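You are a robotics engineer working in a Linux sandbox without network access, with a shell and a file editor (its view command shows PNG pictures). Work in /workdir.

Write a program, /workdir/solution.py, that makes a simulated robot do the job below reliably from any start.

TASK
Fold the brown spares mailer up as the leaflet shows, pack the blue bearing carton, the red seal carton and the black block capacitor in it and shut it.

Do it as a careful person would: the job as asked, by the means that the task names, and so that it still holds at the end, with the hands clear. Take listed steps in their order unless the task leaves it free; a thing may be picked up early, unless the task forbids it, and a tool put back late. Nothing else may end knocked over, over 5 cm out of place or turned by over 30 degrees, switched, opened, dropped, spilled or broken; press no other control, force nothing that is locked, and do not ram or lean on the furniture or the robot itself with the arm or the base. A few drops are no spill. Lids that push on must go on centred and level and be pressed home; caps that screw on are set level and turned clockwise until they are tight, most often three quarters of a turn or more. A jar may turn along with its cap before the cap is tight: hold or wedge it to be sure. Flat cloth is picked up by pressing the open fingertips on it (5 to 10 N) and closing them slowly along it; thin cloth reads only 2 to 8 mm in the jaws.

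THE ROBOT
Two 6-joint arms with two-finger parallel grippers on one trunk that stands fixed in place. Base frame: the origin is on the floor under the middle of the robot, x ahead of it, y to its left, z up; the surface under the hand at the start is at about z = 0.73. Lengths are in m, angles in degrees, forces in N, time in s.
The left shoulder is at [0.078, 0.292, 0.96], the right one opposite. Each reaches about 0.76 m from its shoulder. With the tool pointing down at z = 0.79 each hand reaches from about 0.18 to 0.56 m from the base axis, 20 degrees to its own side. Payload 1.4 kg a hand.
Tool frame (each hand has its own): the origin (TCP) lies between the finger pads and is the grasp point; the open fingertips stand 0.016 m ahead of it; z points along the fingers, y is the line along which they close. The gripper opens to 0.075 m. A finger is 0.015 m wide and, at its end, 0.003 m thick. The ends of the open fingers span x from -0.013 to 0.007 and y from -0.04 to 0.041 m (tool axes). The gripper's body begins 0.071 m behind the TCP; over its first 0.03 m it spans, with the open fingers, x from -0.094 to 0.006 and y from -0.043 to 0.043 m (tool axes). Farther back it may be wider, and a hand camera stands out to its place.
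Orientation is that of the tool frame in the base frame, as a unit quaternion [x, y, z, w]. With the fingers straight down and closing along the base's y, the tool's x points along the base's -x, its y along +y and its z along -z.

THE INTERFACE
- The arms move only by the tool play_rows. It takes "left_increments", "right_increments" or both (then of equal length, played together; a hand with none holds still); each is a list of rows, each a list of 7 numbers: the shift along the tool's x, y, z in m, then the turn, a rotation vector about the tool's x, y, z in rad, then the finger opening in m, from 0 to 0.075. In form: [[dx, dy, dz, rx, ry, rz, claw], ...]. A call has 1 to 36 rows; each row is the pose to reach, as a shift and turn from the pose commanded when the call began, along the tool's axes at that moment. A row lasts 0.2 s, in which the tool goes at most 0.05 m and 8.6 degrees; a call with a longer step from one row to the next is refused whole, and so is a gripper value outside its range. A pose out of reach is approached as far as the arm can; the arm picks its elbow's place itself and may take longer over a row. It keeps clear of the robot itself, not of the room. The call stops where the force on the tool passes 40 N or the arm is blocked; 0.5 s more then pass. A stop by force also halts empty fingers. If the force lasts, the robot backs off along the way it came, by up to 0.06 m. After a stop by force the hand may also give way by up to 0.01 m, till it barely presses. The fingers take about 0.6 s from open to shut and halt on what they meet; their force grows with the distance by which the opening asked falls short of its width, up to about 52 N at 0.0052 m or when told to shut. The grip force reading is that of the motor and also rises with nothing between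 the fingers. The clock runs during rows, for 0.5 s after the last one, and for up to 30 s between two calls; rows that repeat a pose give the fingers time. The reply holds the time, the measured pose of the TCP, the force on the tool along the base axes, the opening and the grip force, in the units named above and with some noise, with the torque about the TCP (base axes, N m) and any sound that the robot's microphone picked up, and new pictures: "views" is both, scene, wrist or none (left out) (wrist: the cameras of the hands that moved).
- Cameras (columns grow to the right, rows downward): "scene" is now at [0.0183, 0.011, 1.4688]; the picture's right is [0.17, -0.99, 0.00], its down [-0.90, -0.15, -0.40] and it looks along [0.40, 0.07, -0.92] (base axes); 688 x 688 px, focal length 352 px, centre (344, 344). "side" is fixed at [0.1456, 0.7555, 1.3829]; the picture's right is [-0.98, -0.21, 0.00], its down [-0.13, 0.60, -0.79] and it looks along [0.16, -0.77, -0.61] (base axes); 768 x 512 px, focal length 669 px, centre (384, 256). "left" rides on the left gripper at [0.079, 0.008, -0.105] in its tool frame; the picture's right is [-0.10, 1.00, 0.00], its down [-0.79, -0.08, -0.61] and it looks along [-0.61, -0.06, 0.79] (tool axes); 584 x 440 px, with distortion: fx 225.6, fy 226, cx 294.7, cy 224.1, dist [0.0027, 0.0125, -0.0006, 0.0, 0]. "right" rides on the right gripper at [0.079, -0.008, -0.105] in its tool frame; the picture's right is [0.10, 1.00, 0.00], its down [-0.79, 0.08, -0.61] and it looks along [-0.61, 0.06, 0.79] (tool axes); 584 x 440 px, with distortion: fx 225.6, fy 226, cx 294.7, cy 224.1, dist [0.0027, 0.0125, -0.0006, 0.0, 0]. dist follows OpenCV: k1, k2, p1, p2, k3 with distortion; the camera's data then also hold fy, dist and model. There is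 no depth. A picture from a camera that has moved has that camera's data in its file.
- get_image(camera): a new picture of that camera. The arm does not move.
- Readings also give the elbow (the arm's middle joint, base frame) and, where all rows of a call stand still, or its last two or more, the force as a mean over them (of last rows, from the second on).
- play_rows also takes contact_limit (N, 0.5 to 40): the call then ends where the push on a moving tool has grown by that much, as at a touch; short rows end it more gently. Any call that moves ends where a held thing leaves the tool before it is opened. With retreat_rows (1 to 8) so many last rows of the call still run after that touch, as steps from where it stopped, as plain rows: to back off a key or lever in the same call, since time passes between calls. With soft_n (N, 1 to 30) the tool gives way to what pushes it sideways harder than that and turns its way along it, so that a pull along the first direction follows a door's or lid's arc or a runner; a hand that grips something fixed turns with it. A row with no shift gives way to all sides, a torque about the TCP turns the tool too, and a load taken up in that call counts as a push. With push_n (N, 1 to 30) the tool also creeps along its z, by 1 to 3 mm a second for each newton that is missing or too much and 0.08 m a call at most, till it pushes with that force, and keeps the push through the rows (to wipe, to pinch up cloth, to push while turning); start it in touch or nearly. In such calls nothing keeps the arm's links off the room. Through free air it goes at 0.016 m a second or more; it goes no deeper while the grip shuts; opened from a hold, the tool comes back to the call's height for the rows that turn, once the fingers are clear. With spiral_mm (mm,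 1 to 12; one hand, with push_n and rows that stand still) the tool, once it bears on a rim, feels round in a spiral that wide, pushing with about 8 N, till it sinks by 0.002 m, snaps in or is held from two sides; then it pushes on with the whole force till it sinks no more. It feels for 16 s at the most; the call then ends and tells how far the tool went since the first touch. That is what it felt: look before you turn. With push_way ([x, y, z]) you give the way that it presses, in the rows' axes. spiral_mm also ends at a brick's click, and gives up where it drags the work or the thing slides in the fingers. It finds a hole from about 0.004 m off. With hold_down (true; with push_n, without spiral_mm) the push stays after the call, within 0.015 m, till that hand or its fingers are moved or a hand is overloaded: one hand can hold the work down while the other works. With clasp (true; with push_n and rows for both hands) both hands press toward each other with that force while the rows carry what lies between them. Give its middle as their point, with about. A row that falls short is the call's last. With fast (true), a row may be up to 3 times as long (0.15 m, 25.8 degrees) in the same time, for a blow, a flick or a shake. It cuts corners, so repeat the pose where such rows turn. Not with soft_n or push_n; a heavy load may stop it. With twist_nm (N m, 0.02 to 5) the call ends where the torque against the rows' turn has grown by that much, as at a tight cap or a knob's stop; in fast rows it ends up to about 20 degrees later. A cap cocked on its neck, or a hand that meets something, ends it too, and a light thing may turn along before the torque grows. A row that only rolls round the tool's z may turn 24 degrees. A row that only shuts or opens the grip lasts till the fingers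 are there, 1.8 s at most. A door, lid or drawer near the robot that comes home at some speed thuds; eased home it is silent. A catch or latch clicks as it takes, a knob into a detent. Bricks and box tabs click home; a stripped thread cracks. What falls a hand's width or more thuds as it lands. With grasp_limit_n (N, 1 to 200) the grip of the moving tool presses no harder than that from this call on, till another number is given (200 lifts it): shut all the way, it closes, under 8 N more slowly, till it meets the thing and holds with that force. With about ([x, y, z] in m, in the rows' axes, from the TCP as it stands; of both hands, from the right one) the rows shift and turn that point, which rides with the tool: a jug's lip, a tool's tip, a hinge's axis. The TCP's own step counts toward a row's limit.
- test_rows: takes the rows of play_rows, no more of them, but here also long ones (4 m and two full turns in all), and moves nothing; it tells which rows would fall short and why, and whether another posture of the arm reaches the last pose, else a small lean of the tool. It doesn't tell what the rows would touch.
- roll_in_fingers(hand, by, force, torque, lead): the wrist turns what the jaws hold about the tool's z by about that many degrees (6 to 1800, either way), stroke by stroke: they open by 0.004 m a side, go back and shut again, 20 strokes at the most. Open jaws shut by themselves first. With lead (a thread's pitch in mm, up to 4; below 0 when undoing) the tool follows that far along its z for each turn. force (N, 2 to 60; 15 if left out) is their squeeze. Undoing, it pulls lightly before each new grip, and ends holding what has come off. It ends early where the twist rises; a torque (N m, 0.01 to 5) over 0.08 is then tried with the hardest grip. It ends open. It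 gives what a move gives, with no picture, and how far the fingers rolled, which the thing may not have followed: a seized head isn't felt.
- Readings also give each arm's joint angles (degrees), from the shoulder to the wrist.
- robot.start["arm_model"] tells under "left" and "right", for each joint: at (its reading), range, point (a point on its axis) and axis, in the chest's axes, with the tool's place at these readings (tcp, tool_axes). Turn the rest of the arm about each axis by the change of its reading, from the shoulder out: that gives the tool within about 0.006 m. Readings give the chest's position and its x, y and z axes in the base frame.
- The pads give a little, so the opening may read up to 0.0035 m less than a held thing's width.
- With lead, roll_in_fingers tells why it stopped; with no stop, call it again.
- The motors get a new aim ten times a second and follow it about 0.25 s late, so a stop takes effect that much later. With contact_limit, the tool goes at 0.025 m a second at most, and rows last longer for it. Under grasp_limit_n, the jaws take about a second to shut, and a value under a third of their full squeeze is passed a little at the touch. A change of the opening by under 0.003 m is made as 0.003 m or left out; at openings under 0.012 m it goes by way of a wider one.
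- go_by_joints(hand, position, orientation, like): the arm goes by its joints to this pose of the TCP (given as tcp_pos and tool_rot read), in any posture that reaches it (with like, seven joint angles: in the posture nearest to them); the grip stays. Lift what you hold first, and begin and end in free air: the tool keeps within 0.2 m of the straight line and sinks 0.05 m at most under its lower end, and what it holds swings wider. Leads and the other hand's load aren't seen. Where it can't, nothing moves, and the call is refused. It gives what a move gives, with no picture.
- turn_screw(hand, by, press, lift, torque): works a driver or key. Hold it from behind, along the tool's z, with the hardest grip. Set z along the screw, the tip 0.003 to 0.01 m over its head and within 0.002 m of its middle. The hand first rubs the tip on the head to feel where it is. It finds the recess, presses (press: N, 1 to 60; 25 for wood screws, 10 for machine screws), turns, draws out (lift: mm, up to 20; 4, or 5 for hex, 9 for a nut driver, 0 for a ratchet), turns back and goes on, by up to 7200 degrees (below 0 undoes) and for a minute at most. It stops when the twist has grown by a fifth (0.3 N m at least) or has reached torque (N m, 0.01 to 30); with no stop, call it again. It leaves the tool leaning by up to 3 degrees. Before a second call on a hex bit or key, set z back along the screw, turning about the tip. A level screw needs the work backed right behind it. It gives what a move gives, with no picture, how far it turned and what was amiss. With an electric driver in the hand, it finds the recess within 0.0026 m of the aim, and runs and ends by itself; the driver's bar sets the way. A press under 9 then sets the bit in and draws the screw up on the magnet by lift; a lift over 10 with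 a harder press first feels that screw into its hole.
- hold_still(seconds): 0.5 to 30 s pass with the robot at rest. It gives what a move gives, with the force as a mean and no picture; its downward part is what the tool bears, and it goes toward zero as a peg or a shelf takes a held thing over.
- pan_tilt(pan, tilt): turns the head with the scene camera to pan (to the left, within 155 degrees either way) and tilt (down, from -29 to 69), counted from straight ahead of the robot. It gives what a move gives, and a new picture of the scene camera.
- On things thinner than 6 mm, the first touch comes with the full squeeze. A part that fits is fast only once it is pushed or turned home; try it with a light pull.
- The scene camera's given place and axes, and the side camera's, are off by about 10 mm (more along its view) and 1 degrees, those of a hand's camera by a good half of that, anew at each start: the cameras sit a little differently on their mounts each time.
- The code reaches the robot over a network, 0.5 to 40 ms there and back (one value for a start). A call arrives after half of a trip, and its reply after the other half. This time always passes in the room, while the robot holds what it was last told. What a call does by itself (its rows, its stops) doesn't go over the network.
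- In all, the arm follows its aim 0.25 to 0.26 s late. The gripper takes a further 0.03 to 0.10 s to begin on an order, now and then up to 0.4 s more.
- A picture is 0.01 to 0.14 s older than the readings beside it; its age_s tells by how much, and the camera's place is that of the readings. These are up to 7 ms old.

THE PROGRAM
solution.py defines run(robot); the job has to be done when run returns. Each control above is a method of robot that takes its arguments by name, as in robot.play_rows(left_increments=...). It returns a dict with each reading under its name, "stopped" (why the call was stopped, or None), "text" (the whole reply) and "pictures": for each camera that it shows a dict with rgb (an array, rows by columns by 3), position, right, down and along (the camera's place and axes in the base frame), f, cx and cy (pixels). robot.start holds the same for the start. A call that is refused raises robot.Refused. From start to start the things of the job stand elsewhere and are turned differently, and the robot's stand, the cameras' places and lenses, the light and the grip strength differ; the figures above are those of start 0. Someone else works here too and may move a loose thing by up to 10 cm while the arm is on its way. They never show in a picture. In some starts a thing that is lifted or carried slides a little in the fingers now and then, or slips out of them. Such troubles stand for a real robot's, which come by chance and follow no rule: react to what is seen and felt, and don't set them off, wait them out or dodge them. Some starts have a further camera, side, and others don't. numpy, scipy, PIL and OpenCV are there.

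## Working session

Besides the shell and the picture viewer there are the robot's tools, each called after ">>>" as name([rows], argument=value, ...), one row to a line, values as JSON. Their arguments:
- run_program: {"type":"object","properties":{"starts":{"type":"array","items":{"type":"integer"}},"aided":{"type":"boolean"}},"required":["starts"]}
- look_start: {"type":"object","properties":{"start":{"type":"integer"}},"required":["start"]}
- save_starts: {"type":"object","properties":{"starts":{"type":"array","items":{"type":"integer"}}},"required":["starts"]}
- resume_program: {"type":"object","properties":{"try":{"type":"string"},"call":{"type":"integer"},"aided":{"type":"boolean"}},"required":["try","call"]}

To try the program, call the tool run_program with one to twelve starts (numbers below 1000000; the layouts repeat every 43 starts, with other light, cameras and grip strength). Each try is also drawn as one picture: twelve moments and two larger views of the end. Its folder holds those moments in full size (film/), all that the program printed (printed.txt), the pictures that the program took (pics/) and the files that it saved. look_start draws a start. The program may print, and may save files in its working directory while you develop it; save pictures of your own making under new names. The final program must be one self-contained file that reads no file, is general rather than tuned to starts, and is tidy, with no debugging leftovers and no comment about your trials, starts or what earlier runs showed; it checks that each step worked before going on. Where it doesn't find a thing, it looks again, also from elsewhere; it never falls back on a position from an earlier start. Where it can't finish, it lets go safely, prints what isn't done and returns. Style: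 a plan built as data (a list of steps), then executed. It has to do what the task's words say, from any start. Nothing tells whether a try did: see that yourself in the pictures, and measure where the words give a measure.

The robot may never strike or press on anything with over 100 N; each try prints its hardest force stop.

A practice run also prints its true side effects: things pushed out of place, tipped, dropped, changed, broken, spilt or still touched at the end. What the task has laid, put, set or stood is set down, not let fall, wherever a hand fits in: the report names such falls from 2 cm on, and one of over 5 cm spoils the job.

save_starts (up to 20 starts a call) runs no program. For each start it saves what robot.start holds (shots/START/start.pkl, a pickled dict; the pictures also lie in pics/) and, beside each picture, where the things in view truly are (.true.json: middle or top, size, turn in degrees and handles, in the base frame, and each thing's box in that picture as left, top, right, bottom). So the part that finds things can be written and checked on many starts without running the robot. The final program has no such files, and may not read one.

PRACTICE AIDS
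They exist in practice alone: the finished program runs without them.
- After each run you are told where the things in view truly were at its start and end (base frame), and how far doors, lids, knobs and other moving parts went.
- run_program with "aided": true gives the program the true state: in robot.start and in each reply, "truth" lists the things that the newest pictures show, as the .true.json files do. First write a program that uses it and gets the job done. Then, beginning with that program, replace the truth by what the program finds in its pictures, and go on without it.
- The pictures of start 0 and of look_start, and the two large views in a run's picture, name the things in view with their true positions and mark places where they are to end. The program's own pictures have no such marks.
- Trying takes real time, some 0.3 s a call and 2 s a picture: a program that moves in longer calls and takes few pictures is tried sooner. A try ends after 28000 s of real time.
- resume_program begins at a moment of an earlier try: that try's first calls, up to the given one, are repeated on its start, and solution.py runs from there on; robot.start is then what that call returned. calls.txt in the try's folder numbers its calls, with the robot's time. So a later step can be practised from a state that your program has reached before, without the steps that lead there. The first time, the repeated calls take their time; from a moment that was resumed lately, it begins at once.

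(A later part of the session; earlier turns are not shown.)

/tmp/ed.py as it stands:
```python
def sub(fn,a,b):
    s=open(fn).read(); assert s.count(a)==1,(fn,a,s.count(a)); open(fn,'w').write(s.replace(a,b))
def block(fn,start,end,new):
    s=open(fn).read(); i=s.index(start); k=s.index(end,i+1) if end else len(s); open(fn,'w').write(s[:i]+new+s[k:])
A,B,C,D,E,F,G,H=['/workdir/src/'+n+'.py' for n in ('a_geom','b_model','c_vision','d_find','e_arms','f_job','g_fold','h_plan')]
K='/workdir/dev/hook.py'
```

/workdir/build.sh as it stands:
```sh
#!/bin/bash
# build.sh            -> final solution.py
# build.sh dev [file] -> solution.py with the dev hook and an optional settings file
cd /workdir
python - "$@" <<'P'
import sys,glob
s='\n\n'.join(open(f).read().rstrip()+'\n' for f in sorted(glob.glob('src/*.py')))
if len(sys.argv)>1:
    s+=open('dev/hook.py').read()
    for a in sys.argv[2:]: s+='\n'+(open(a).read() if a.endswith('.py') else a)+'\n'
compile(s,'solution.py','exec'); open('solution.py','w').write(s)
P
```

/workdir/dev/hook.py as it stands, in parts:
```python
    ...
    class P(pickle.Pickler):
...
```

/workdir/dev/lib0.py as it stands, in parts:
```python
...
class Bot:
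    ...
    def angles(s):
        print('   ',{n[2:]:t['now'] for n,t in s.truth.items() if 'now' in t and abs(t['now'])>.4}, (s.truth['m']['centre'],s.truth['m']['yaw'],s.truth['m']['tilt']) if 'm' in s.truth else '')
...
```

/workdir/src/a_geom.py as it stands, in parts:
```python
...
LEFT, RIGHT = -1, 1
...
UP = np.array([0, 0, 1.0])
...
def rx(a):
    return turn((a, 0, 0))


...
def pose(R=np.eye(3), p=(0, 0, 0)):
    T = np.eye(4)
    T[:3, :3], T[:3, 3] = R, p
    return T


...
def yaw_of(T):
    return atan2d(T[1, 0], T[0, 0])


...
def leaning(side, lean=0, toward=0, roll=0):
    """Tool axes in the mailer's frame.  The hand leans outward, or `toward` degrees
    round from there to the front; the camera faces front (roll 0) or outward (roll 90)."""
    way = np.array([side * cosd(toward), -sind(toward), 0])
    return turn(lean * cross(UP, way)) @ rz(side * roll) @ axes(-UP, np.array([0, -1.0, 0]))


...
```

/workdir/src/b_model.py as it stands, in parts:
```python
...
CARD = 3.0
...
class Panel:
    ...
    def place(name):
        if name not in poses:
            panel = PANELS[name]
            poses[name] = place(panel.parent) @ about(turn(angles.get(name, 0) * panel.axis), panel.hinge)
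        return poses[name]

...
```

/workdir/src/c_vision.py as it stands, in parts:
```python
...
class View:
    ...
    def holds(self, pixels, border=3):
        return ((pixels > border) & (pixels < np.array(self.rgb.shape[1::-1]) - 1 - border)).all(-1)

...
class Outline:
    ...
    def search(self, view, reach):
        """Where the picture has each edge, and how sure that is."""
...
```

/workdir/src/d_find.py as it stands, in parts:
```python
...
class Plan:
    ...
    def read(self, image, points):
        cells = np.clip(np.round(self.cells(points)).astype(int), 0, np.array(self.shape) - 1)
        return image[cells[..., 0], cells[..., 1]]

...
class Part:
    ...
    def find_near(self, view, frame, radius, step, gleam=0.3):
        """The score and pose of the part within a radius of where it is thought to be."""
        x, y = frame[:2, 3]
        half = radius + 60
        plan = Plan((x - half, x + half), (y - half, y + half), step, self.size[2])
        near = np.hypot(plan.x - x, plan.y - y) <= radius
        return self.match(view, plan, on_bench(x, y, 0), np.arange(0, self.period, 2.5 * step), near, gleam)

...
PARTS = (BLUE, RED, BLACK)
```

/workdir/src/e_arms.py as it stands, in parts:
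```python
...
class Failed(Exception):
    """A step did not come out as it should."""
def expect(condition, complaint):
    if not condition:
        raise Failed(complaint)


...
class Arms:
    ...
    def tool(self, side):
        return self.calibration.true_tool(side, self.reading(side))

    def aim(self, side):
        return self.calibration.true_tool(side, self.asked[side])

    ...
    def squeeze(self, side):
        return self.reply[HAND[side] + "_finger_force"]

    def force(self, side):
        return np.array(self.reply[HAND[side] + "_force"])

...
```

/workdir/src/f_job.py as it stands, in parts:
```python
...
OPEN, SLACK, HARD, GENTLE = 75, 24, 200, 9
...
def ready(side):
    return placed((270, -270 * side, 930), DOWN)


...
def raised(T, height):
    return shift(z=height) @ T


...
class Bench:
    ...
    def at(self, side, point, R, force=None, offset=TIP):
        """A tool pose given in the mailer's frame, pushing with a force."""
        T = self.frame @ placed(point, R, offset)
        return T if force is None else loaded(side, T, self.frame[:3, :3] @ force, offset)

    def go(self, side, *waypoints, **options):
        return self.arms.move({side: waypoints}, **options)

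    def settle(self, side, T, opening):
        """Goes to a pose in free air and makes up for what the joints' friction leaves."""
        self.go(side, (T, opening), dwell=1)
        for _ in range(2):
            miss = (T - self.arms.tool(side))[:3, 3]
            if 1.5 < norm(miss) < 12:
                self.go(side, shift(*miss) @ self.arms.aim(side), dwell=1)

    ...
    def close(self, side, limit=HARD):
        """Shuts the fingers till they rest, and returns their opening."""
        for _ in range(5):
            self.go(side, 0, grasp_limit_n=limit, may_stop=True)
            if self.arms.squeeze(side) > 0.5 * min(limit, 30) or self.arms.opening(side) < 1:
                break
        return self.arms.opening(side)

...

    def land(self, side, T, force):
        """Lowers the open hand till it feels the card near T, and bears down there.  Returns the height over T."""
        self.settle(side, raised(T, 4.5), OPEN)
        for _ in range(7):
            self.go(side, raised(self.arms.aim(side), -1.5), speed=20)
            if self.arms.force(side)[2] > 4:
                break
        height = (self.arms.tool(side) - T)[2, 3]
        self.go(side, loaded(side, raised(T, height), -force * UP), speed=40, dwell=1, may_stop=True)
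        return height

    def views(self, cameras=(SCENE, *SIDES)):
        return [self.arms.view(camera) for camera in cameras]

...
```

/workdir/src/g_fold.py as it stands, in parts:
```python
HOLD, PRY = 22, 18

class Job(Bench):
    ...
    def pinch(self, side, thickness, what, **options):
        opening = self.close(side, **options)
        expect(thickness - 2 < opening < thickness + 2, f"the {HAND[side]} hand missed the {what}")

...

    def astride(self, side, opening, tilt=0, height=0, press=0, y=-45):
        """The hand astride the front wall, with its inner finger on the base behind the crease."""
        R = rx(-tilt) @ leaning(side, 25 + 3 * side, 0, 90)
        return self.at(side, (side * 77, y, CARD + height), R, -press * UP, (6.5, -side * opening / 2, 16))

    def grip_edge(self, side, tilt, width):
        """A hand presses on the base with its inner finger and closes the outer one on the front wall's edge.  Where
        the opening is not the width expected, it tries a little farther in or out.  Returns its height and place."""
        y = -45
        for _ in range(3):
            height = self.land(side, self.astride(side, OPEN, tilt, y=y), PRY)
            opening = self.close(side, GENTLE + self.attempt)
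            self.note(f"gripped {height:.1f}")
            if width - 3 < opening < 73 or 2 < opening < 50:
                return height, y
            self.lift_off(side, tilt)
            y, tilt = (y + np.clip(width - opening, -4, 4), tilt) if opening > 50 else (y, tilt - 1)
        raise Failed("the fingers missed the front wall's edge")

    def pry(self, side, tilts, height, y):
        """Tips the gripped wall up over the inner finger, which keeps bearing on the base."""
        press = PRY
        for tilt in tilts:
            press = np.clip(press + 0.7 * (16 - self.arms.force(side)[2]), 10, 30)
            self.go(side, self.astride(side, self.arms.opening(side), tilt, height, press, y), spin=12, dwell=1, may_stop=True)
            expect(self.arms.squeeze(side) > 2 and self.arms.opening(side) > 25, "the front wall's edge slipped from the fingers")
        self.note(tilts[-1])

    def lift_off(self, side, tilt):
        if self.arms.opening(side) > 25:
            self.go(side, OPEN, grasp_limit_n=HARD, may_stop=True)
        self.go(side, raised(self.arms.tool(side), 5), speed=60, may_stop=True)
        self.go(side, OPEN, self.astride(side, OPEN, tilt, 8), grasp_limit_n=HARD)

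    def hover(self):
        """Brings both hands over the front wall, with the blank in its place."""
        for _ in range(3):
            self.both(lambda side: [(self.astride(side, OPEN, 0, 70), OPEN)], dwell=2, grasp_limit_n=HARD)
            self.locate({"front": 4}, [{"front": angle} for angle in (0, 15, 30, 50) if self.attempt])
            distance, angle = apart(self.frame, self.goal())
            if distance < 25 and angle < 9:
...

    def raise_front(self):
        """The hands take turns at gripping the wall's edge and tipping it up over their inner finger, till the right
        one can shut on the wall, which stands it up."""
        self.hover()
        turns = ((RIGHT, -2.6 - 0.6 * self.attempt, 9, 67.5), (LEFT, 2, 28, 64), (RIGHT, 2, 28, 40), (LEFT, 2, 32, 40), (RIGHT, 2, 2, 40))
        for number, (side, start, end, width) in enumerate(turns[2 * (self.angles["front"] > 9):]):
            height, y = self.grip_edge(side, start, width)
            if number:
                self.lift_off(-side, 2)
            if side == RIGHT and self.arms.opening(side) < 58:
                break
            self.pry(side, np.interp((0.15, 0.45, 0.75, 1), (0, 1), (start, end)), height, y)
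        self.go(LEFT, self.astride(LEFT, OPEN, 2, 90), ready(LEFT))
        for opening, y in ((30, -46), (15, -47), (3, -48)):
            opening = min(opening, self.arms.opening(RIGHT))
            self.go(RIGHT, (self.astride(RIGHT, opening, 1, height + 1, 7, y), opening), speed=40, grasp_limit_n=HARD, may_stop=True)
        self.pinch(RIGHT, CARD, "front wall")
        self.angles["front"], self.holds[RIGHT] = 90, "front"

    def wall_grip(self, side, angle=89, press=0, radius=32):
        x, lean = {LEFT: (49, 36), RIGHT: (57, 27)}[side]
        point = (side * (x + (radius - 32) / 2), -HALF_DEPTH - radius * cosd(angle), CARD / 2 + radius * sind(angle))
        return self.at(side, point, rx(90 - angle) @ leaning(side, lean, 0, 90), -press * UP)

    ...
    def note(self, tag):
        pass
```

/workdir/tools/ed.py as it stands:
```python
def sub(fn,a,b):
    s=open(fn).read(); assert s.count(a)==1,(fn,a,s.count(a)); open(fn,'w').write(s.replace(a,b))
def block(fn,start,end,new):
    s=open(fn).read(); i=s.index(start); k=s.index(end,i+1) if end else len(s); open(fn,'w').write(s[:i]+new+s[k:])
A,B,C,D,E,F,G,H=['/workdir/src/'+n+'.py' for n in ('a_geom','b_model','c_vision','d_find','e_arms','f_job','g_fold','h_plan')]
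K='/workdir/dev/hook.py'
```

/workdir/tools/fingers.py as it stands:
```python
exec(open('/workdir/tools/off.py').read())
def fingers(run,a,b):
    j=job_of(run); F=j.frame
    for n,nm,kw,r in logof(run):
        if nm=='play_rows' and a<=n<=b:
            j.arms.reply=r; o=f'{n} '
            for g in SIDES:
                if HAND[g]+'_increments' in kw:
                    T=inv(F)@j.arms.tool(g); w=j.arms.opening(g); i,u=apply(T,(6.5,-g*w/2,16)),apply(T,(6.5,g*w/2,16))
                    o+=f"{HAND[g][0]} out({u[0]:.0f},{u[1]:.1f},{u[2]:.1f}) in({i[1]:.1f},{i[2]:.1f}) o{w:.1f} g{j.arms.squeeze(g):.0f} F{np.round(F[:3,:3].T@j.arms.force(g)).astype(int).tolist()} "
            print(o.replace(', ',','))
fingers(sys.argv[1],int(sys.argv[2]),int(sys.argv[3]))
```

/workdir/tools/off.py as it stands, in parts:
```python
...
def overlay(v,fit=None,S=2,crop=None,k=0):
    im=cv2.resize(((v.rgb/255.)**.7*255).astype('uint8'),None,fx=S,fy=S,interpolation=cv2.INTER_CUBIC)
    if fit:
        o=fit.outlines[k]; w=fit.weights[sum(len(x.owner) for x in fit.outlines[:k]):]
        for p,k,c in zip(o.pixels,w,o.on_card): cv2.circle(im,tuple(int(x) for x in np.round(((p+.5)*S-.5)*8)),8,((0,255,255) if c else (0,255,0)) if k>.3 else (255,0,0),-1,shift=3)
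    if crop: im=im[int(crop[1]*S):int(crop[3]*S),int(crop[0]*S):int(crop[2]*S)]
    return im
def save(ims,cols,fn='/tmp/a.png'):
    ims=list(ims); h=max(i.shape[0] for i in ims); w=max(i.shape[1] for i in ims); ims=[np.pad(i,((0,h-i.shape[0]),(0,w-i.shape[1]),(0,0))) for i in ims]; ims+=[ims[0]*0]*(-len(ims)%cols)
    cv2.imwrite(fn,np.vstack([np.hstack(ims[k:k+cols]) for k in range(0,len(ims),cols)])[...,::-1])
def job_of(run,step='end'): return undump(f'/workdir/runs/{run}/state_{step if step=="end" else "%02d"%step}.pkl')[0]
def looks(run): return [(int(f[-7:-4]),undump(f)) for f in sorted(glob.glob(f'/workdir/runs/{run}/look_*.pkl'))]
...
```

```bash
cd /workdir; python - <<'E'
exec(open('/workdir/tools/ed.py').read())
s=open(F).read(); a=s.index('    def land('); b=s.index('    def views('); open(F,'w').write(s[:a]+s[b:])
sub(G,'HOLD, PRY = 22, 18','HOLD = 22')
block(G,'    def astride(','    def lift_off(','''    def astride(self, side, opening, tilt=0, height=0, press=0, y=-45):
        """The hand astride the front wall, with its inner finger on the base behind the crease."""
        R = rx(-tilt) @ leaning(side, 25 + 3 * side, 0, 90)
        return self.at(side, (side * 77, y, CARD + height), R, -press * UP, (6.5, -side * opening / 2, 16))

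    def land(self, side, tilt, y):
        """Lowers the open hand till it feels the card, and bears down there.  Returns the card's height and the push."""
        T = self.astride(side, OPEN, tilt, y=y)
        self.settle(side, raised(T, 6), OPEN)
        for _ in range(8):
            if self.arms.force(side)[2] < 4:
                self.go(side, raised(self.arms.aim(side), -1.5), speed=20)
        height, press = (self.arms.tool(side) - T)[2, 3], HOLD
        for _ in range(2):
            self.go(side, self.astride(side, OPEN, tilt, height, press, y), speed=40, dwell=1, may_stop=True)
            press += np.clip(0.7 * (HOLD - self.arms.force(side)[2]), -6, 6)
        return height, press

    def grip_edge(self, side, tilt, width):
        """A hand presses on the base with its inner finger and closes the outer one on the front wall's edge.  Where
        the opening is not the width expected, it tries again a little otherwise.  Returns its height, push and place."""
        y = -44.5
        for _ in range(3):
            height, press = self.land(side, tilt, y)
            opening = self.close(side, GENTLE + 1 + self.attempt)
            self.note(f"gripped {height:.1f}")
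            if width - 5 < opening < 73.5 and (self.arms.squeeze(side) > 2):
                return height, press, y
            self.lift_off(side, tilt)
            y, tilt = (y + np.clip(width - opening, -3, 3), tilt + 0.6 * (opening < width)) if opening > 40 else (y, tilt - 1)
        raise Failed("the fingers missed the front wall's edge")

    def pry(self, side, tilts, height, press, y):
        """Tips the gripped wall up over the inner finger, which keeps bearing on the base."""
        for tilt in tilts:
            self.go(side, self.astride(side, self.arms.opening(side), tilt, height, press, y), spin=10, dwell=1, may_stop=True)
            expect(self.arms.squeeze(side) > 2 and self.arms.opening(side) > 25, "the front wall's edge slipped from the fingers")
            press += np.clip(0.7 * (HOLD - self.arms.force(side)[2]), -6, 6)
        self.note(tilts[-1])

''')
block(G,'    def raise_front(','    def wall_grip(','''    def raise_front(self):
        """The hands take turns at gripping the wall's edge and tipping it up over their inner finger, till the right
        one can shut on the wall, which stands it up."""
        self.hover()
        turns = ((RIGHT, (-1.2, 2, 5.5), 68), (LEFT, (1, 6, 13, 20, 28), 66), (RIGHT, (2, 6, 13, 20, 28), 7), (LEFT, (2, 9, 17, 25, 32), 7), (RIGHT, (2, 2), 7))
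        for number, (side, tilts, width) in enumerate(turns[2 * (self.angles["front"] > 7):]):
            height, press, y = self.grip_edge(side, tilts[0], width)
            if number:
                self.lift_off(-side, 2)
            if side == RIGHT and self.arms.opening(side) < 58:
                break
            self.pry(side, tilts[1:], height, press, y)
        self.go(LEFT, self.astride(LEFT, OPEN, 2, 90), ready(LEFT))
        for opening, y, limit in ((30, -46, 20), (15, -47, 20), (3, -48, HARD)):
            opening = min(opening, self.arms.opening(RIGHT))
            self.go(RIGHT, (self.astride(RIGHT, opening, 1, height + 1, 7, y), opening), speed=40, grasp_limit_n=limit, may_stop=True)
        self.pinch(RIGHT, CARD, "front wall")
        self.angles["front"], self.holds[RIGHT] = 90, "front"

''')
E
./build.sh dev "NOTES=lambda i: i==7" "STOP=9" "RETRY=lambda i:False"
```

```text
(no output)
```

>>> resume_program(try="096_start102", call=104, aided=true)

```text
start 102: the program ran to its end; ended at 226 s after 71 calls; force stops 0; side effects: pk mailer front is still touched; picture: runs/101_start102/film.png
truly, at the start (base frame, m): brown spares mailer middle [0.317, -0.139, 0.731], turned -74.0 degrees; blue bearing carton middle [0.428, 0.222, 0.738], turned 84.0 degrees; brown spares mailer inside top [0.32, -0.138, 0.733], turned -74.0 degrees; red seal carton middle [0.425, 0.124, 0.74], turned 28.0 degrees; black block capacitor middle [0.57, -0.366, 0.739], turned -55.0 degrees; small former block middle [0.33, 0.49, 0.736], turned 8.0 degrees; large former block middle [0.32, 0.39, 0.736], turned -8.0 degrees; steel clamp collar middle [0.445, 0.405, 0.735], turned -90.0 degrees; medium former block middle [0.48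, 0.495, 0.736], turned 0.0 degrees; brass wing nut middle [0.52, 0.38, 0.744], turned -65.0 degrees; brown spares mailer front wall middle [0.237, -0.162, 0.731], turned to 0.0 degrees (shut 90.0, open 0.0); brown spares mailer right front ear middle [0.269, -0.269, 0.731], turned to -0.0 degrees (shut 90.0, open 0.0); brown spares mailer right outer wall middle [0.351, -0.259, 0.731], turned to -0.0 degrees (shut 90.0, open 0.0); brown spares mailer right wall top middle [0.361, -0.292, 0.731], turned to -0.0 degrees (shut 90.0, open 0.0); brown spares mailer back wall middle [0.397, -0.116, 0.731], turned to -0.0 degrees (shut 90.0, open 0.0); brown spares mailer right back ear middle [0.426, -0.224, 0.731], turned to 0.0 degrees (shut 90.0, open 0.0)
truly, at the end (base frame, m): brown spares mailer middle [0.355, 0.006, 0.731], turned -86.0 degrees; blue bearing carton middle [0.518, 0.232, 0.738], turned 82.0 degrees; brown spares mailer inside top [0.359, 0.007, 0.733], turned -86.0 degrees; red seal carton middle [0.476, 0.33, 0.74], turned 4.0 degrees; black block capacitor middle [0.57, -0.366, 0.739], turned -55.0 degrees; brown spares mailer left front ear middle [0.294, 0.115, 0.762], turned to 0.0 degrees (shut 90.0, open 0.0); brown spares mailer front wall middle [0.303, 0.002, 0.763], turned to 88.2 degrees (shut 90.0, open 0.0); brown spares mailer left outer wall middle [0.346, 0.131, 0.732], turned to 0.0 degrees (shut 90.0, open 0.0); brown spares mailer left wall top middle [0.343, 0.166, 0.732], turned to -0.0 degrees (shut 90.0, open 0.0); brown spares mailer left inner wall middle [0.341, 0.2, 0.732], turned to 0.0 degrees (shut 90.0, open 0.0); brown spares mailer left back ear middle [0.428, 0.125, 0.732], turned to 0.0 degrees (shut 90.0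, open 0.0); brown spares mailer back wall middle [0.438, 0.012, 0.732], turned to 0.0 degrees (shut 90.0, open 0.0); brown spares mailer right front ear middle [0.311, -0.11, 0.762], turned to 0.3 degrees (shut 90.0, open 0.0); brown spares mailer right outer wall middle [0.364, -0.118, 0.732], turned to 0.0 degrees (shut 90.0, open 0.0); brown spares mailer right back ear middle [0.445, -0.1, 0.732], turned to 0.1 degrees (shut 90.0, open 0.0); brown spares mailer left lid wing middle [0.511, 0.123, 0.732], turned to 0.1 degrees (shut 90.0, open 0.0)
truly, parts that move: brown spares mailer front wall turns from 90 (shut) to 0 (open) degrees: 0 at the start, 0 to 88.8 on the way, 88.2 at the end; brown spares mailer right front ear turns from 90 (shut) to 0 (open) degrees: -0 at the start, -0 to 0.3 on the way, 0.3 at the end; brown spares mailer right outer wall turns from 90 (shut) to 0 (open) degrees: -0 at the start, -0 to -0 on the way, 0 at the end; brown spares mailer right wall top turns from 90 (shut) to 0 (open) degrees: -0 at the start, -0 to 0.1 on the way, 0.1 at the end; brown spares mailer back wall turns from 90 (shut) to 0 (open) degrees: -0 at the start, -0 to 0.1 on the way, 0 at the end; brown spares mailer right back ear turns from 90 (shut) to 0 (open) degrees: 0 at the start, 0 to 0.1 on the way, 0.1 at the end; brown spares mailer right inner wall turns from 90 (shut) to 0 (open) degrees: 0 at the start, 0 to 0 on the way, 0 at the end; brown spares mailer left inner wall turns from 90 (shut) to 0 (open) degrees: 0 at the start, 0 to 0 on the way, 0 at the end
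resume 100_start102/state_07.pkl 7
   [117] gripped 1.9:  r68.8[-1,0,18]
   [120] 5.5: front8  r68.4[0,-1,23]
   [131] gripped 0.5:  l67.3[1,2,15] r68.4[0,-1,22]
   [139] 28: front36  l58.9[1,-3,20]
   [148] gripped 2.0:  l58.9[1,-1,20] r50.2[-1,0,17]
   [154] STOP row 1 (right hand): the held thing left the tool; the command
7 [104] raise the front wall: 358,-8,-88/355,7,-86 front3/0
8 [163] hold the front wall: 361,-11,-88/355,6,-86 front88/88
```

```bash
cd /workdir; python tools/fingers.py $(ls runs | tail -1) 104 170
```

```text
105 l out(-81,-124.7,74.1) in(-50.2,73.9) o74.5 g0 F[-1,-1,0] r out(76,-123.2,72.1) in(-48.3,72.4) o74.9 g0 F[0,0,0] 
109 r out(73,-121.8,7.4) in(-46.9,8.6) o74.9 g0 F[0,0,1] 
110 r out(74,-121.8,5.9) in(-46.9,7.0) o74.9 g0 F[-1,0,0] 
111 r out(74,-122.1,5.1) in(-47.2,6.2) o74.9 g0 F[0,0,0] 
112 r out(73,-121.8,4.0) in(-47.0,5.2) o74.9 g0 F[0,0,2] 
113 r out(74,-121.6,3.5) in(-46.7,4.8) o74.9 g0 F[0,0,6] 
114 r out(76,-125.6,1.8) in(-50.7,2.5) o74.9 g0 F[-1,1,15] 
115 r out(78,-127.3,0.9) in(-52.4,0.8) o74.9 g0 F[0,1,19] 
116 r out(78,-123.3,0.6) in(-54.5,1.0) o68.8 g9 F[-1,0,18] 
118 r out(78,-122.1,5.3) in(-53.4,1.1) o68.8 g8 F[1,-1,20] 
119 r out(79,-121.1,8.6) in(-53.2,0.7) o68.4 g8 F[0,-1,23] 
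121 l out(-82,-120.6,11.6) in(-46.1,10.4) o74.5 g0 F[0,0,-1] 
122 l out(-79,-122.1,11.1) in(-47.7,10.0) o74.5 g0 F[-1,0,0] 
123 l out(-79,-122.4,9.3) in(-47.9,8.1) o74.5 g0 F[-1,0,0] 
124 l out(-78,-122.7,7.9) in(-48.2,6.7) o74.5 g0 F[-1,0,1] 
125 l out(-77,-122.0,5.9) in(-47.5,4.8) o74.5 g0 F[0,-1,0] 
126 l out(-77,-121.9,4.9) in(-47.4,4.0) o74.5 g0 F[1,0,3] 
127 l out(-78,-121.4,4.6) in(-47.0,3.6) o74.5 g0 F[-2,-2,7] 
128 l out(-82,-123.1,3.1) in(-48.2,2.1) o74.9 g0 F[0,1,15] 
129 l out(-84,-123.9,2.4) in(-49.0,1.2) o74.9 g0 F[1,0,17] 
130 l out(-83,-119.4,1.4) in(-52.1,0.8) o67.3 g7 F[1,2,15] 
132 r out(79,-127.4,10.3) in(-53.5,0.3) o74.5 g0 F[0,-2,24] 
133 r out(76,-126.8,15.7) in(-52.5,5.9) o74.9 g0 F[0,0,1] 
134 r out(74,-123.8,14.4) in(-48.9,11.4) o74.9 g0 F[0,1,0] 
135 l out(-84,-116.9,8.4) in(-52.4,0.9) o65.0 g11 F[1,-1,22] 
136 l out(-84,-114.1,15.8) in(-51.3,0.6) o64.6 g8 F[1,-2,28] 
137 l out(-81,-109.0,24.2) in(-48.6,2.3) o64.2 g7 F[1,-2,23] 
138 l out(-81,-104.8,30.7) in(-52.9,2.8) o58.9 g8 F[1,-3,20] 
140 r out(73,-122.6,12.7) in(-47.8,9.7) o74.9 g0 F[0,0,0] 
141 r out(73,-122.6,12.3) in(-47.8,9.3) o74.9 g0 F[0,0,0] 
142 r out(74,-123.1,10.9) in(-48.3,7.9) o74.9 g0 F[1,0,0] 
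143 r out(74,-123.1,8.7) in(-48.2,5.7) o74.9 g0 F[1,-1,0] 
144 r out(74,-123.0,7.9) in(-48.2,4.8) o74.9 g0 F[1,-1,4] 
145 r out(76,-126.5,6.1) in(-51.7,2.5) o74.9 g0 F[0,0,17] 
146 r out(78,-126.8,6.1) in(-52.0,1.9) o74.9 g0 F[0,1,17] 
147 r out(77,-109.4,4.1) in(-59.2,2.4) o50.2 g9 F[-1,0,17] 
149 l out(-80,-115.5,38.6) in(-51.8,2.3) o73.3 g0 F[2,-1,24] 
150 l out(-81,-118.6,44.6) in(-53.8,7.1) o74.9 g0 F[0,0,0] 
151 l out(-79,-123.3,14.6) in(-48.5,11.7) o74.9 g0 F[0,1,0] 
152 l out(-245,-88.8,198.7) in(-86.2,198.6) o74.9 g0 F[0,-1,0] 
153 r out(76,-83.7,5.9) in(-53.3,4.7) o30.4 g2 F[0,-2,3] 
154 r out(76,-67.1,5.5) in(-53.0,5.0) o14.1 g2 F[0,0,2] 
157 r out(76,-67.7,5.1) in(-53.6,4.7) o14.1 g2 F[1,0,4] 
158 r out(77,-58.9,4.5) in(-55.5,4.4) o3.4 g7 F[0,-2,10] 
159 r out(77,-59.0,4.4) in(-55.6,4.3) o3.4 g7 F[0,-1,8] 
160 r out(77,-59.0,4.4) in(-55.6,4.3) o3.4 g7 F[0,-1,8] 
161 r out(77,-59.0,4.4) in(-55.6,4.3) o3.4 g7 F[1,-1,9] 
162 r out(77,-59.0,4.4) in(-55.6,4.3) o3.4 g7 F[1,-1,9] 
163 r out(77,-59.0,4.4) in(-55.6,4.3) o3.4 g7 F[0,-1,8] 
164 l out(-56,-75.7,29.8) in(-35.8,30.5) o39.9 g0 F[0,-1,1] 
165 l out(-57,-55.7,30.3) in(-53.4,30.3) o2.3 g51 F[-1,0,1] 
166 r out(75,-59.4,5.1) in(-56.0,5.0) o3.4 g6 F[0,0,3] 
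167 r out(77,-92.7,7.8) in(-53.0,3.9) o39.9 g0 F[3,-3,11] 
168 r out(235,-105.0,200.8) in(-106.1,200.7) o40.3 g0 F[0,1,0] 
169 l out(-59,-54.4,28.7) in(-52.1,28.8) o2.3 g52 F[0,-3,18] 
```

```bash
cd /workdir; python - <<'E'
exec(open('/workdir/tools/ed.py').read())
sub(G,'(15, -47, 20), (3, -48, HARD))','(15, -47, 20), (7, -47.5, HARD))')
sub(G,'self.angles["front"] > 7','self.angles["front"] > 14')
sub(G,' and (self.arms.squeeze(side) > 2):',' and self.arms.squeeze(side) > 2:')
E
./build.sh dev "NOTES=lambda i: i==7" "STOP=9" "RETRY=lambda i:False"
```

```text
(no output)
```

>>> resume_program(try="096_start97", call=104, aided=true)

```text
start 97: the program ran to its end; ended at 217 s after 67 calls; force stops 0; side effects: pk mailer front is still touched; picture: runs/102_start97/film.png
truly, at the start (base frame, m): brown spares mailer middle [0.405, 0.043, 0.731], turned -130.0 degrees; blue bearing carton middle [0.307, 0.355, 0.738], turned 57.0 degrees; brown spares mailer inside top [0.408, 0.04, 0.733], turned -130.0 degrees; red seal carton middle [0.491, 0.312, 0.74], turned -55.0 degrees; black block capacitor middle [0.549, -0.267, 0.739], turned 175.0 degrees; brown spares mailer right wall top middle [0.303, -0.08, 0.731], turned to -0.0 degrees (shut 90.0, open 0.0); brown spares mailer right outer wall middle [0.325, -0.053, 0.731], turned to -0.0 degrees (shut 90.0, open 0.0); brown spares mailer right inner wall middle [0.281, -0.106, 0.731], turned to -0.0 degrees (shut 90.0, open 0.0); brown spares mailer right front ear middle [0.27, 0.009, 0.731], turned to -0.0 degrees (shut 90.0, open 0.0); brown spares mailer right back ear middle [0.396, -0.096, 0.731], turned to 0.0 degrees (shut 90.0, open 0.0); brown spares mailer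 front wall middle [0.342, 0.096, 0.731], turned to 0.0 degrees (shut 90.0, open 0.0); brown spares mailer back wall middle [0.469, -0.01, 0.731], turned to -0.0 degrees (shut 90.0, open 0.0); brown spares mailer right lid wing middle [0.464, -0.143, 0.731], turned to 0.0 degrees (shut 90.0, open 0.0); brown spares mailer left front ear middle [0.415, 0.181, 0.731], turned to -0.0 degrees (shut 90.0, open 0.0); brown spares mailer lid middle [0.531, -0.063, 0.731], turned to -0.0 degrees (shut 90.0, open 0.0); brown spares mailer left outer wall middle [0.485, 0.139, 0.731], turned to -0.0 degrees (shut 90.0, open 0.0)
truly, at the end (base frame, m): brown spares mailer middle [0.379, 0.008, 0.731], turned -95.0 degrees; blue bearing carton middle [0.307, 0.355, 0.738], turned 57.0 degrees; brown spares mailer inside top [0.383, 0.007, 0.733], turned -95.0 degrees; red seal carton middle [0.564, 0.275, 0.74], turned -94.0 degrees; black block capacitor middle [0.549, -0.267, 0.739], turned 175.0 degrees; brown spares mailer left front ear middle [0.336, 0.124, 0.762], turned to 0.0 degrees (shut 90.0, open 0.0); brown spares mailer front wall middle [0.327, 0.012, 0.763], turned to 88.3 degrees (shut 90.0, open 0.0); brown spares mailer left outer wall middle [0.389, 0.132, 0.732], turned to 0.0 degrees (shut 90.0, open 0.0); brown spares mailer left wall top middle [0.392, 0.167, 0.732], turned to -0.1 degrees (shut 90.0, open 0.0); brown spares mailer left inner wall middle [0.395, 0.201, 0.732], turned to 0.1 degrees (shut 90.0, open 0.0); brown spares mailer left back ear middle [0.469, 0.113, 0.732], turned to 0.0 degrees (shut 90.0, open 0.0); brown spares mailer back wall middle [0.462, 0.001, 0.732], turned to 0.0 degrees (shut 90.0, open 0.0); brown spares mailer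 right front ear middle [0.318, -0.1, 0.762], turned to 0.2 degrees (shut 90.0, open 0.0); brown spares mailer right outer wall middle [0.369, -0.117, 0.732], turned to 0.1 degrees (shut 90.0, open 0.0); brown spares mailer right back ear middle [0.451, -0.111, 0.732], turned to 0.1 degrees (shut 90.0, open 0.0); brown spares mailer left lid wing middle [0.551, 0.099, 0.732], turned to 0.0 degrees (shut 90.0, open 0.0)
truly, parts that move: brown spares mailer right wall top turns from 90 (shut) to 0 (open) degrees: -0 at the start, -0.1 to -0 on the way, -0.1 at the end; brown spares mailer right outer wall turns from 90 (shut) to 0 (open) degrees: -0 at the start, -0 to 0.1 on the way, 0.1 at the end; brown spares mailer right inner wall turns from 90 (shut) to 0 (open) degrees: -0 at the start, -0 to 0.1 on the way, 0.1 at the end; brown spares mailer right front ear turns from 90 (shut) to 0 (open) degrees: -0 at the start, -0 to 0.2 on the way, 0.2 at the end; brown spares mailer right back ear turns from 90 (shut) to 0 (open) degrees: 0 at the start, 0 to 0.1 on the way, 0.1 at the end; brown spares mailer front wall turns from 90 (shut) to 0 (open) degrees: 0 at the start, 0 to 90.6 on the way, 88.3 at the end; brown spares mailer back wall turns from 90 (shut) to 0 (open) degrees: -0 at the start, -0 to 0.3 on the way, 0 at the end; brown spares mailer right lid wing turns from 90 (shut) to 0 (open) degrees: 0 at the start, 0 to 0.1 on the way, 0.1 at the end
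resume 096_start97/state_07.pkl 7
   [117] gripped 1.6:  r65.5[0,1,16]
   [120] 5.5: front8  r65.3[-1,-2,20]
   [130] gripped 1.4:  l66.1[2,1,17] r65.3[-1,-1,21]
   [138] 28: front36  l58.9[1,-3,21]
   [148] gripped 1.1:  l58.9[1,-2,21] r51.8[-1,1,15]
   [155] STOP row 1 (right hand): the held thing left the tool; the command
7 [104] raise the front wall: 368,9,-95/377,6,-95 front2/0 feR5/0
8 [159] hold the front wall: 373,9,-94/379,8,-95 front89/88
```

```bash
cd /workdir; cat src/d_find.py; cat runs/096_start87/printed.txt | tail -12
```

```text
# ---------------------------------------------------------------- finding things on the bench

class Plan:
    """A level grid over the bench: rows go along x, columns along y."""

    def __init__(self, xs, ys, step, height=0.0):
        self.step, self.origin = step, np.array([xs[0], ys[0]])
        self.x, self.y = np.meshgrid(np.arange(*xs, step), np.arange(*ys, step), indexing="ij")
        self.grid, self.shape = np.stack([self.x, self.y, np.full(self.x.shape, BENCH + height)], -1), self.x.shape

    def cells(self, points):
        return (np.asarray(points)[..., :2] - self.origin) / self.step

    def mask(self, polygons, grown=0):
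        mask = np.zeros(self.shape, np.uint8)
        for polygon in polygons:
            cv2.fillConvexPoly(mask, np.round(self.cells(polygon)[:, ::-1] * 16).astype(np.int32), 1, shift=4)
        return self.distance(mask) <= grown

    def distance(self, mask):
        return np.minimum(cv2.distanceTransform((mask == 0).astype(np.uint8), cv2.DIST_L2, 5), 1e4) * self.step

    def read(self, image, points):
        cells = np.clip(np.round(self.cells(points)).astype(int), 0, np.array(self.shape) - 1)
        return image[cells[..., 0], cells[..., 1]]

    def match(self, thing, ground, shown, polygons, ring):
        """How much the inside of a shape looks like the thing and a ring round it like the ground."""
        half = (np.abs(np.vstack(polygons)[:, :2]).max() + ring) // self.step + 1
        stamp = Plan(*[(-half * self.step, (half + 0.5) * self.step)] * 2, self.step)
        inside = stamp.mask(polygons)

        def mean(like, kernel):
            kernel = (kernel / kernel.sum()).astype(np.float32)
            total, weight = (cv2.filter2D(image.astype(np.float32), -1, kernel, borderType=cv2.BORDER_CONSTANT)
                             for image in (like * shown, shown))
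            return total / np.maximum(weight, 0.75)

        return mean(thing, inside) + mean(ground, stamp.mask(polygons, ring) & ~inside) - 1

    def best(self, thing, ground, shown, shape_at, yaws, ring, allowed=True):
        """The score and pose of the best match of a shape that may be turned by any of the yaws."""
        found = []
        for yaw in yaws:
            scores = np.where(allowed, self.match(thing, ground, shown, shape_at(yaw), ring), -1)
            found.append((scores.max(), on_bench(self.x.flat[scores.argmax()], self.y.flat[scores.argmax()], yaw)))
        return max(found, key=lambda pair: pair[0])


def whole_bench(step, height=0.0):
    return Plan((40, 860), (-620, 640), step, height)


def footprint(frame):
    return [apply(frame, np.pad(panel.outline, ((0, 0), (0, 1)))) for panel in PANELS.values()]


def shadow(solid, T, view, height=0):
    """The outline that a body has for a camera, in a plane at a height over the bench."""
    eye, corners = view.pose[:3, 3], apply(T, solid.corners)
    flat = (eye + (corners - eye) * ((BENCH + height - eye[2]) / (corners[:, 2:] - eye[2])))[:, :2]
    return flat[ConvexHull(flat).vertices]


def greenest(hues):
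    """The middle of the greenest cluster of hues, which is the bench's."""
    return np.median(hues[np.abs(hues[:, 0] - np.percentile(hues[:, 0], 18)) < 0.09], axis=0)


def guess_hues(view):
    """The hues of bench and card, roughly, before it is known where the blank lies."""
    colours, shown = view.plan(Plan((330, 600), (-320, 450), 6).grid)
    bench = greenest(hue(colours[shown] if shown.sum() > 50 else colours.reshape(-1, 3)))
    return bench, bench + (0.35, 0.16)


def measure_hues(views, frame):
    """The hues of bench and card in views of a flat blank whose place is known."""
    plan = Plan(*[(c - 300, c + 300) for c in frame[:2, 3]], 6)
    outside = plan.distance(plan.mask(footprint(frame)))
    inside = plan.distance(outside > 0) > 10
    looks = [view.plan(plan.grid) for view in views]
    around, card = (np.vstack([hue(colours[shown & where]) for colours, shown in looks])
                    for where in ((outside > 15) & (outside < 70), inside))
    return greenest(around), np.median(card, axis=0)


def find_blank(view):
    """Where the flat blank lies, or None."""
    plan = whole_bench(5, CARD)
    colours, shown = view.plan(plan.grid)
    like = view.cardness(colours)
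    _, frame = plan.best(like, 1 - like, shown, lambda yaw: footprint(pose(rz(yaw))), range(-180, 180, 5), 25)
    camera, fit = sight_blank(view, frame)
    if fit.share < 0.4 or fit.support < 30:
        return None
    return on_bench(*fit.frame[:2, 3], yaw_of(fit.frame))


def follow(view, frame, angles):
    """Where the mailer is by its silhouette, if that is clearly not where it was."""
    plan = whole_bench(5)
    colours, shown = view.plan(plan.grid)
    like = view.cardness(colours)

    def best(near, radius, turns):
        def shapes(yaw):
            return [shadow(PANELS[name].solid, on_bench(*near[:2, 3], yaw) @ P, view) - near[:2, 3] for name, P in unfold(angles).items()]

        within = np.hypot(plan.x - near[0, 3], plan.y - near[1, 3]) <= radius
        return plan.best(like, 1 - like, shown, shapes, yaw_of(near) + np.array(turns), 20, within)

    score, seen = best(best(frame, 150, range(-48, 49, 8))[1], 25, range(-8, 9, 2))
    return seen if score > max(best(frame, 8, (-3, 0, 3))[0] + 0.06, 0.6) else frame


def sight_blank(view, frame, search=0):
    """The camera pose from which a flat blank at `frame` would look as it does in the view."""
    camera, outline = view.pose, Outline(view, frame, {})
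    if search and len(outline.owner):
        moves = np.mgrid[-search:search + 1:4, -search:search + 1:4].reshape(2, -1).T
        inside, outside = (view.cardness(view.colours(outline.pixels + way * outline.normals + moves[:, None])) for way in (-6, 6))
        right, down = np.degrees(moves[(inside - outside).mean(1).argmax()] / view.focal) * 0.8
        camera = camera @ nudge((0, 0, 0, down, -right, 0))
    fit = EdgeFit([view], lambda v: (view.pose @ inv(camera @ nudge(v)) @ frame, {}), (12, 12, 12, 3, 3, 3),
                  (20, 16, 12, 8, 5, 4, 3) if search else (8, 5, 4, 3, 3))
    return camera @ nudge(fit.v), fit


class Part:
    """One of the things to pack: its size (it is held across the first), where it goes into the box and where it
    comes to lie there, clear of the lid's wings."""

    def __init__(self, name, side, size, slots, lean, likeness):
        self.name, self.side, self.size, self.slots, self.lean, self.likeness = name, side, size, slots, lean, likeness
        self.solid = Solid(block((-size[0] / 2, size[0] / 2), (-size[1] / 2, size[1] / 2), (0, size[2])))
        self.period = 90 if size[0] == size[1] else 180

    def footprint(self, frame):
        return apply(frame, self.solid.corners[[0, 2, 6, 4]])

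    def match(self, view, plan, around, yaws, allowed, gleam=0.3):
        """`gleam` tells how much a pale colour counts, as a top has that mirrors the light."""
        colours, shown = view.plan(plan.grid)
        hues, bench, card = np.moveaxis(hue(colours) - view.bench, -1, 0), view.benchness(colours), view.cardness(colours)
        like = np.maximum(self.likeness(*hues), gleam * greyness(*hues, 0.3) * (1 - np.maximum(bench, card)))
        ground = np.maximum(bench, 0.7 * np.maximum(card, 1 - like)) - 0.7 * like
        return plan.best(like, ground, shown, lambda yaw: [shadow(self.solid, around @ pose(rz(yaw)), view, self.size[2]) - around[:2, 3]],
                         yaws, 9, allowed)

    def find_near(self, view, frame, radius, step, gleam=0.3):
        """The score and pose of the part within a radius of where it is thought to be."""
        x, y = frame[:2, 3]
        half = radius + 60
        plan = Plan((x - half, x + half), (y - half, y + half), step, self.size[2])
        near = np.hypot(plan.x - x, plan.y - y) <= radius
        return self.match(view, plan, on_bench(x, y, 0), np.arange(0, self.period, 2.5 * step), near, gleam)

    def sight(self, view, frame):
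        """The pose of the part in a view from near by, or None.  If it was moved, it must be known by its colour."""
        (stayed, here), (moved, there) = self.find_near(view, frame, 24, 3, 0.8), self.find_near(view, frame, 130, 4)
        score, seen = self.find_near(view, there if moved > max(stayed + 0.1, 0.4) else here, 6, 1, 0.8)
        return seen if score > 0.2 else None

    def find(self, view):
        """The score and pose of the part anywhere within its hand's reach."""
        plan = whole_bench(4, self.size[2] / 2)
        within = norm((plan.grid - shoulder(self.side))[..., :2], axis=-1) < 730
        _, frame = self.match(view, plan, on_bench(*view.pose[:2, 3], 0), range(0, self.period, 30), within)
        return self.find_near(view, frame, 14, 2)

    def search(self, views):
        """The score and pose of the part, where the views have their say on each other's best guesses."""
        guesses = [self.find(view)[1] for view in views]
        checks = [[self.find_near(view, guess, 14, 2) for view in views] for guess in guesses]
        return max(max(checks, key=lambda check: sum(max(score, 0) ** 2 for score, _ in check)), key=lambda pair: pair[0])


def greyness(red, blue, within=0.09):
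    return rise(-np.hypot(red - 0.15, blue + 0.17), -within - 0.08, -within)


def blueness(red, blue):
    return rise(-blue, 0.25, 0.38)


def redness(red, blue):
    return rise(red, 0.25, 0.4) * rise(0.1 * red - blue, 0, 0.1)


BLUE = Part("blue bearing carton", LEFT, (44, 44, 17), (-42, -42), 7, blueness)
RED = Part("red seal carton", LEFT, (38, 38, 20), (8, 8), 0, redness)
BLACK = Part("black block capacitor", RIGHT, (32, 48, 19), (53, 45), -10, greyness)
PARTS = (BLUE, RED, BLACK)
   [161] STOP row 1 (right hand): the force on the tool passed its limit at
   [162] STOP ght hand): the held thing left the tool; the commanded pose i
   [269] heard click
   [291] STOP row 2 (left hand): the held thing left the tool; the commande
   [312] heard click
21 [358-392] FAIL 385,-1,-90/384,0,-90 lid-1 tL72/80 iL84/99 iR93/99 :: pack the black block capacitor: the black block capacitor is not where it was seen
21 [396-433] FAIL 385,-1,-90/384,0,-90 lid-1 tL73/80 iL84/99 iR93/99 :: pack the black block capacitor: the black block capacitor is not where it was seen
21 [437-474] FAIL 385,-1,-90/384,0,-90 lid-2 tL72/80 iL82/99 iR89/99 :: pack the black block capacitor: the black block capacitor is not where it was seen
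21 [478-515] FAIL 385,-0,-90/384,0,-90 lid-3 tL73/80 iL81/99 iR88/99 :: pack the black block capacitor: the black block capacitor is not where it was seen
UNDONE ['pack the black block capacitor']
```

```bash
cd /workdir; python - <<'E'
exec(open('/workdir/tools/off.py').read())
run='096_start87'; P=PARTS[2]; ims=[]
for n,d in looks(run):
    if n>=358 and d['caller'] in('take','find_parts'):
        if d['caller']=='take':
            v=d['views'][0]; print(n,'take',np.round(v.pose[:3,3]),end=' ')
            j=job_of(run,21); pl=j.places[P]; s=P.find_near(v,pl,45,1.5); print(round(s[0],2),np.round(s[1][:2,3]),round(yaw_of(s[1])), np.round(pl[:2,3]),round(yaw_of(pl)))
            if len(ims)<2: ims.append(overlay(v,S=1))
        elif n<380:
            s=P.search(d['views']); print(n,'search',round(s[0],2),np.round(s[1][:2,3]),round(yaw_of(s[1])))
save(ims,2)
E
```

```text
363 take [ 368. -322.  870.] 0.11 [ 489. -320.] 4 [ 495. -325.] 87
368 search 0.72 [ 498. -326.] 80
370 take [ 372. -308.  871.] 0.09 [ 489. -332.] 0 [ 495. -325.] 87
375 search 0.7 [ 496. -324.] 85
377 take [ 369. -316.  871.] 0.09 [ 489. -319.] 4 [ 495. -325.] 87
384 take [ 371. -319.  871.] 0.12 [ 495. -325.] 90 [ 495. -325.] 87
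404 take [ 372. -316.  871.] 0.11 [ 494. -325.] 90 [ 495. -325.] 87
411 take [ 370. -318.  873.] 0.13 [ 494. -318.] 128 [ 495. -325.] 87
418 take [ 373. -322.  870.] 0.13 [ 495. -325.] 90 [ 495. -325.] 87
425 take [ 370. -318.  871.] 0.12 [ 492. -319.] 128 [ 495. -325.] 87
445 take [ 372. -317.  872.] 0.13 [ 495. -326.] 90 [ 495. -325.] 87
452 take [ 375. -306.  872.] 0.09 [ 489. -332.] 0 [ 495. -325.] 87
459 take [ 377. -308.  870.] 0.09 [ 490. -332.] 0 [ 495. -325.] 87
466 take [ 373. -319.  871.] 0.13 [ 495. -325.] 90 [ 495. -325.] 87
486 take [ 373. -318.  871.] 0.13 [ 492. -319.] 128 [ 495. -325.] 87
493 take [ 370. -306.  870.] 0.07 [ 490. -332.] 0 [ 495. -325.] 87
500 take [ 373. -308.  869.] 0.08 [ 489. -332.] 0 [ 495. -325.] 87
507 take [ 370. -305.  870.] 0.08 [ 489. -332.] 0 [ 495. -325.] 87
```

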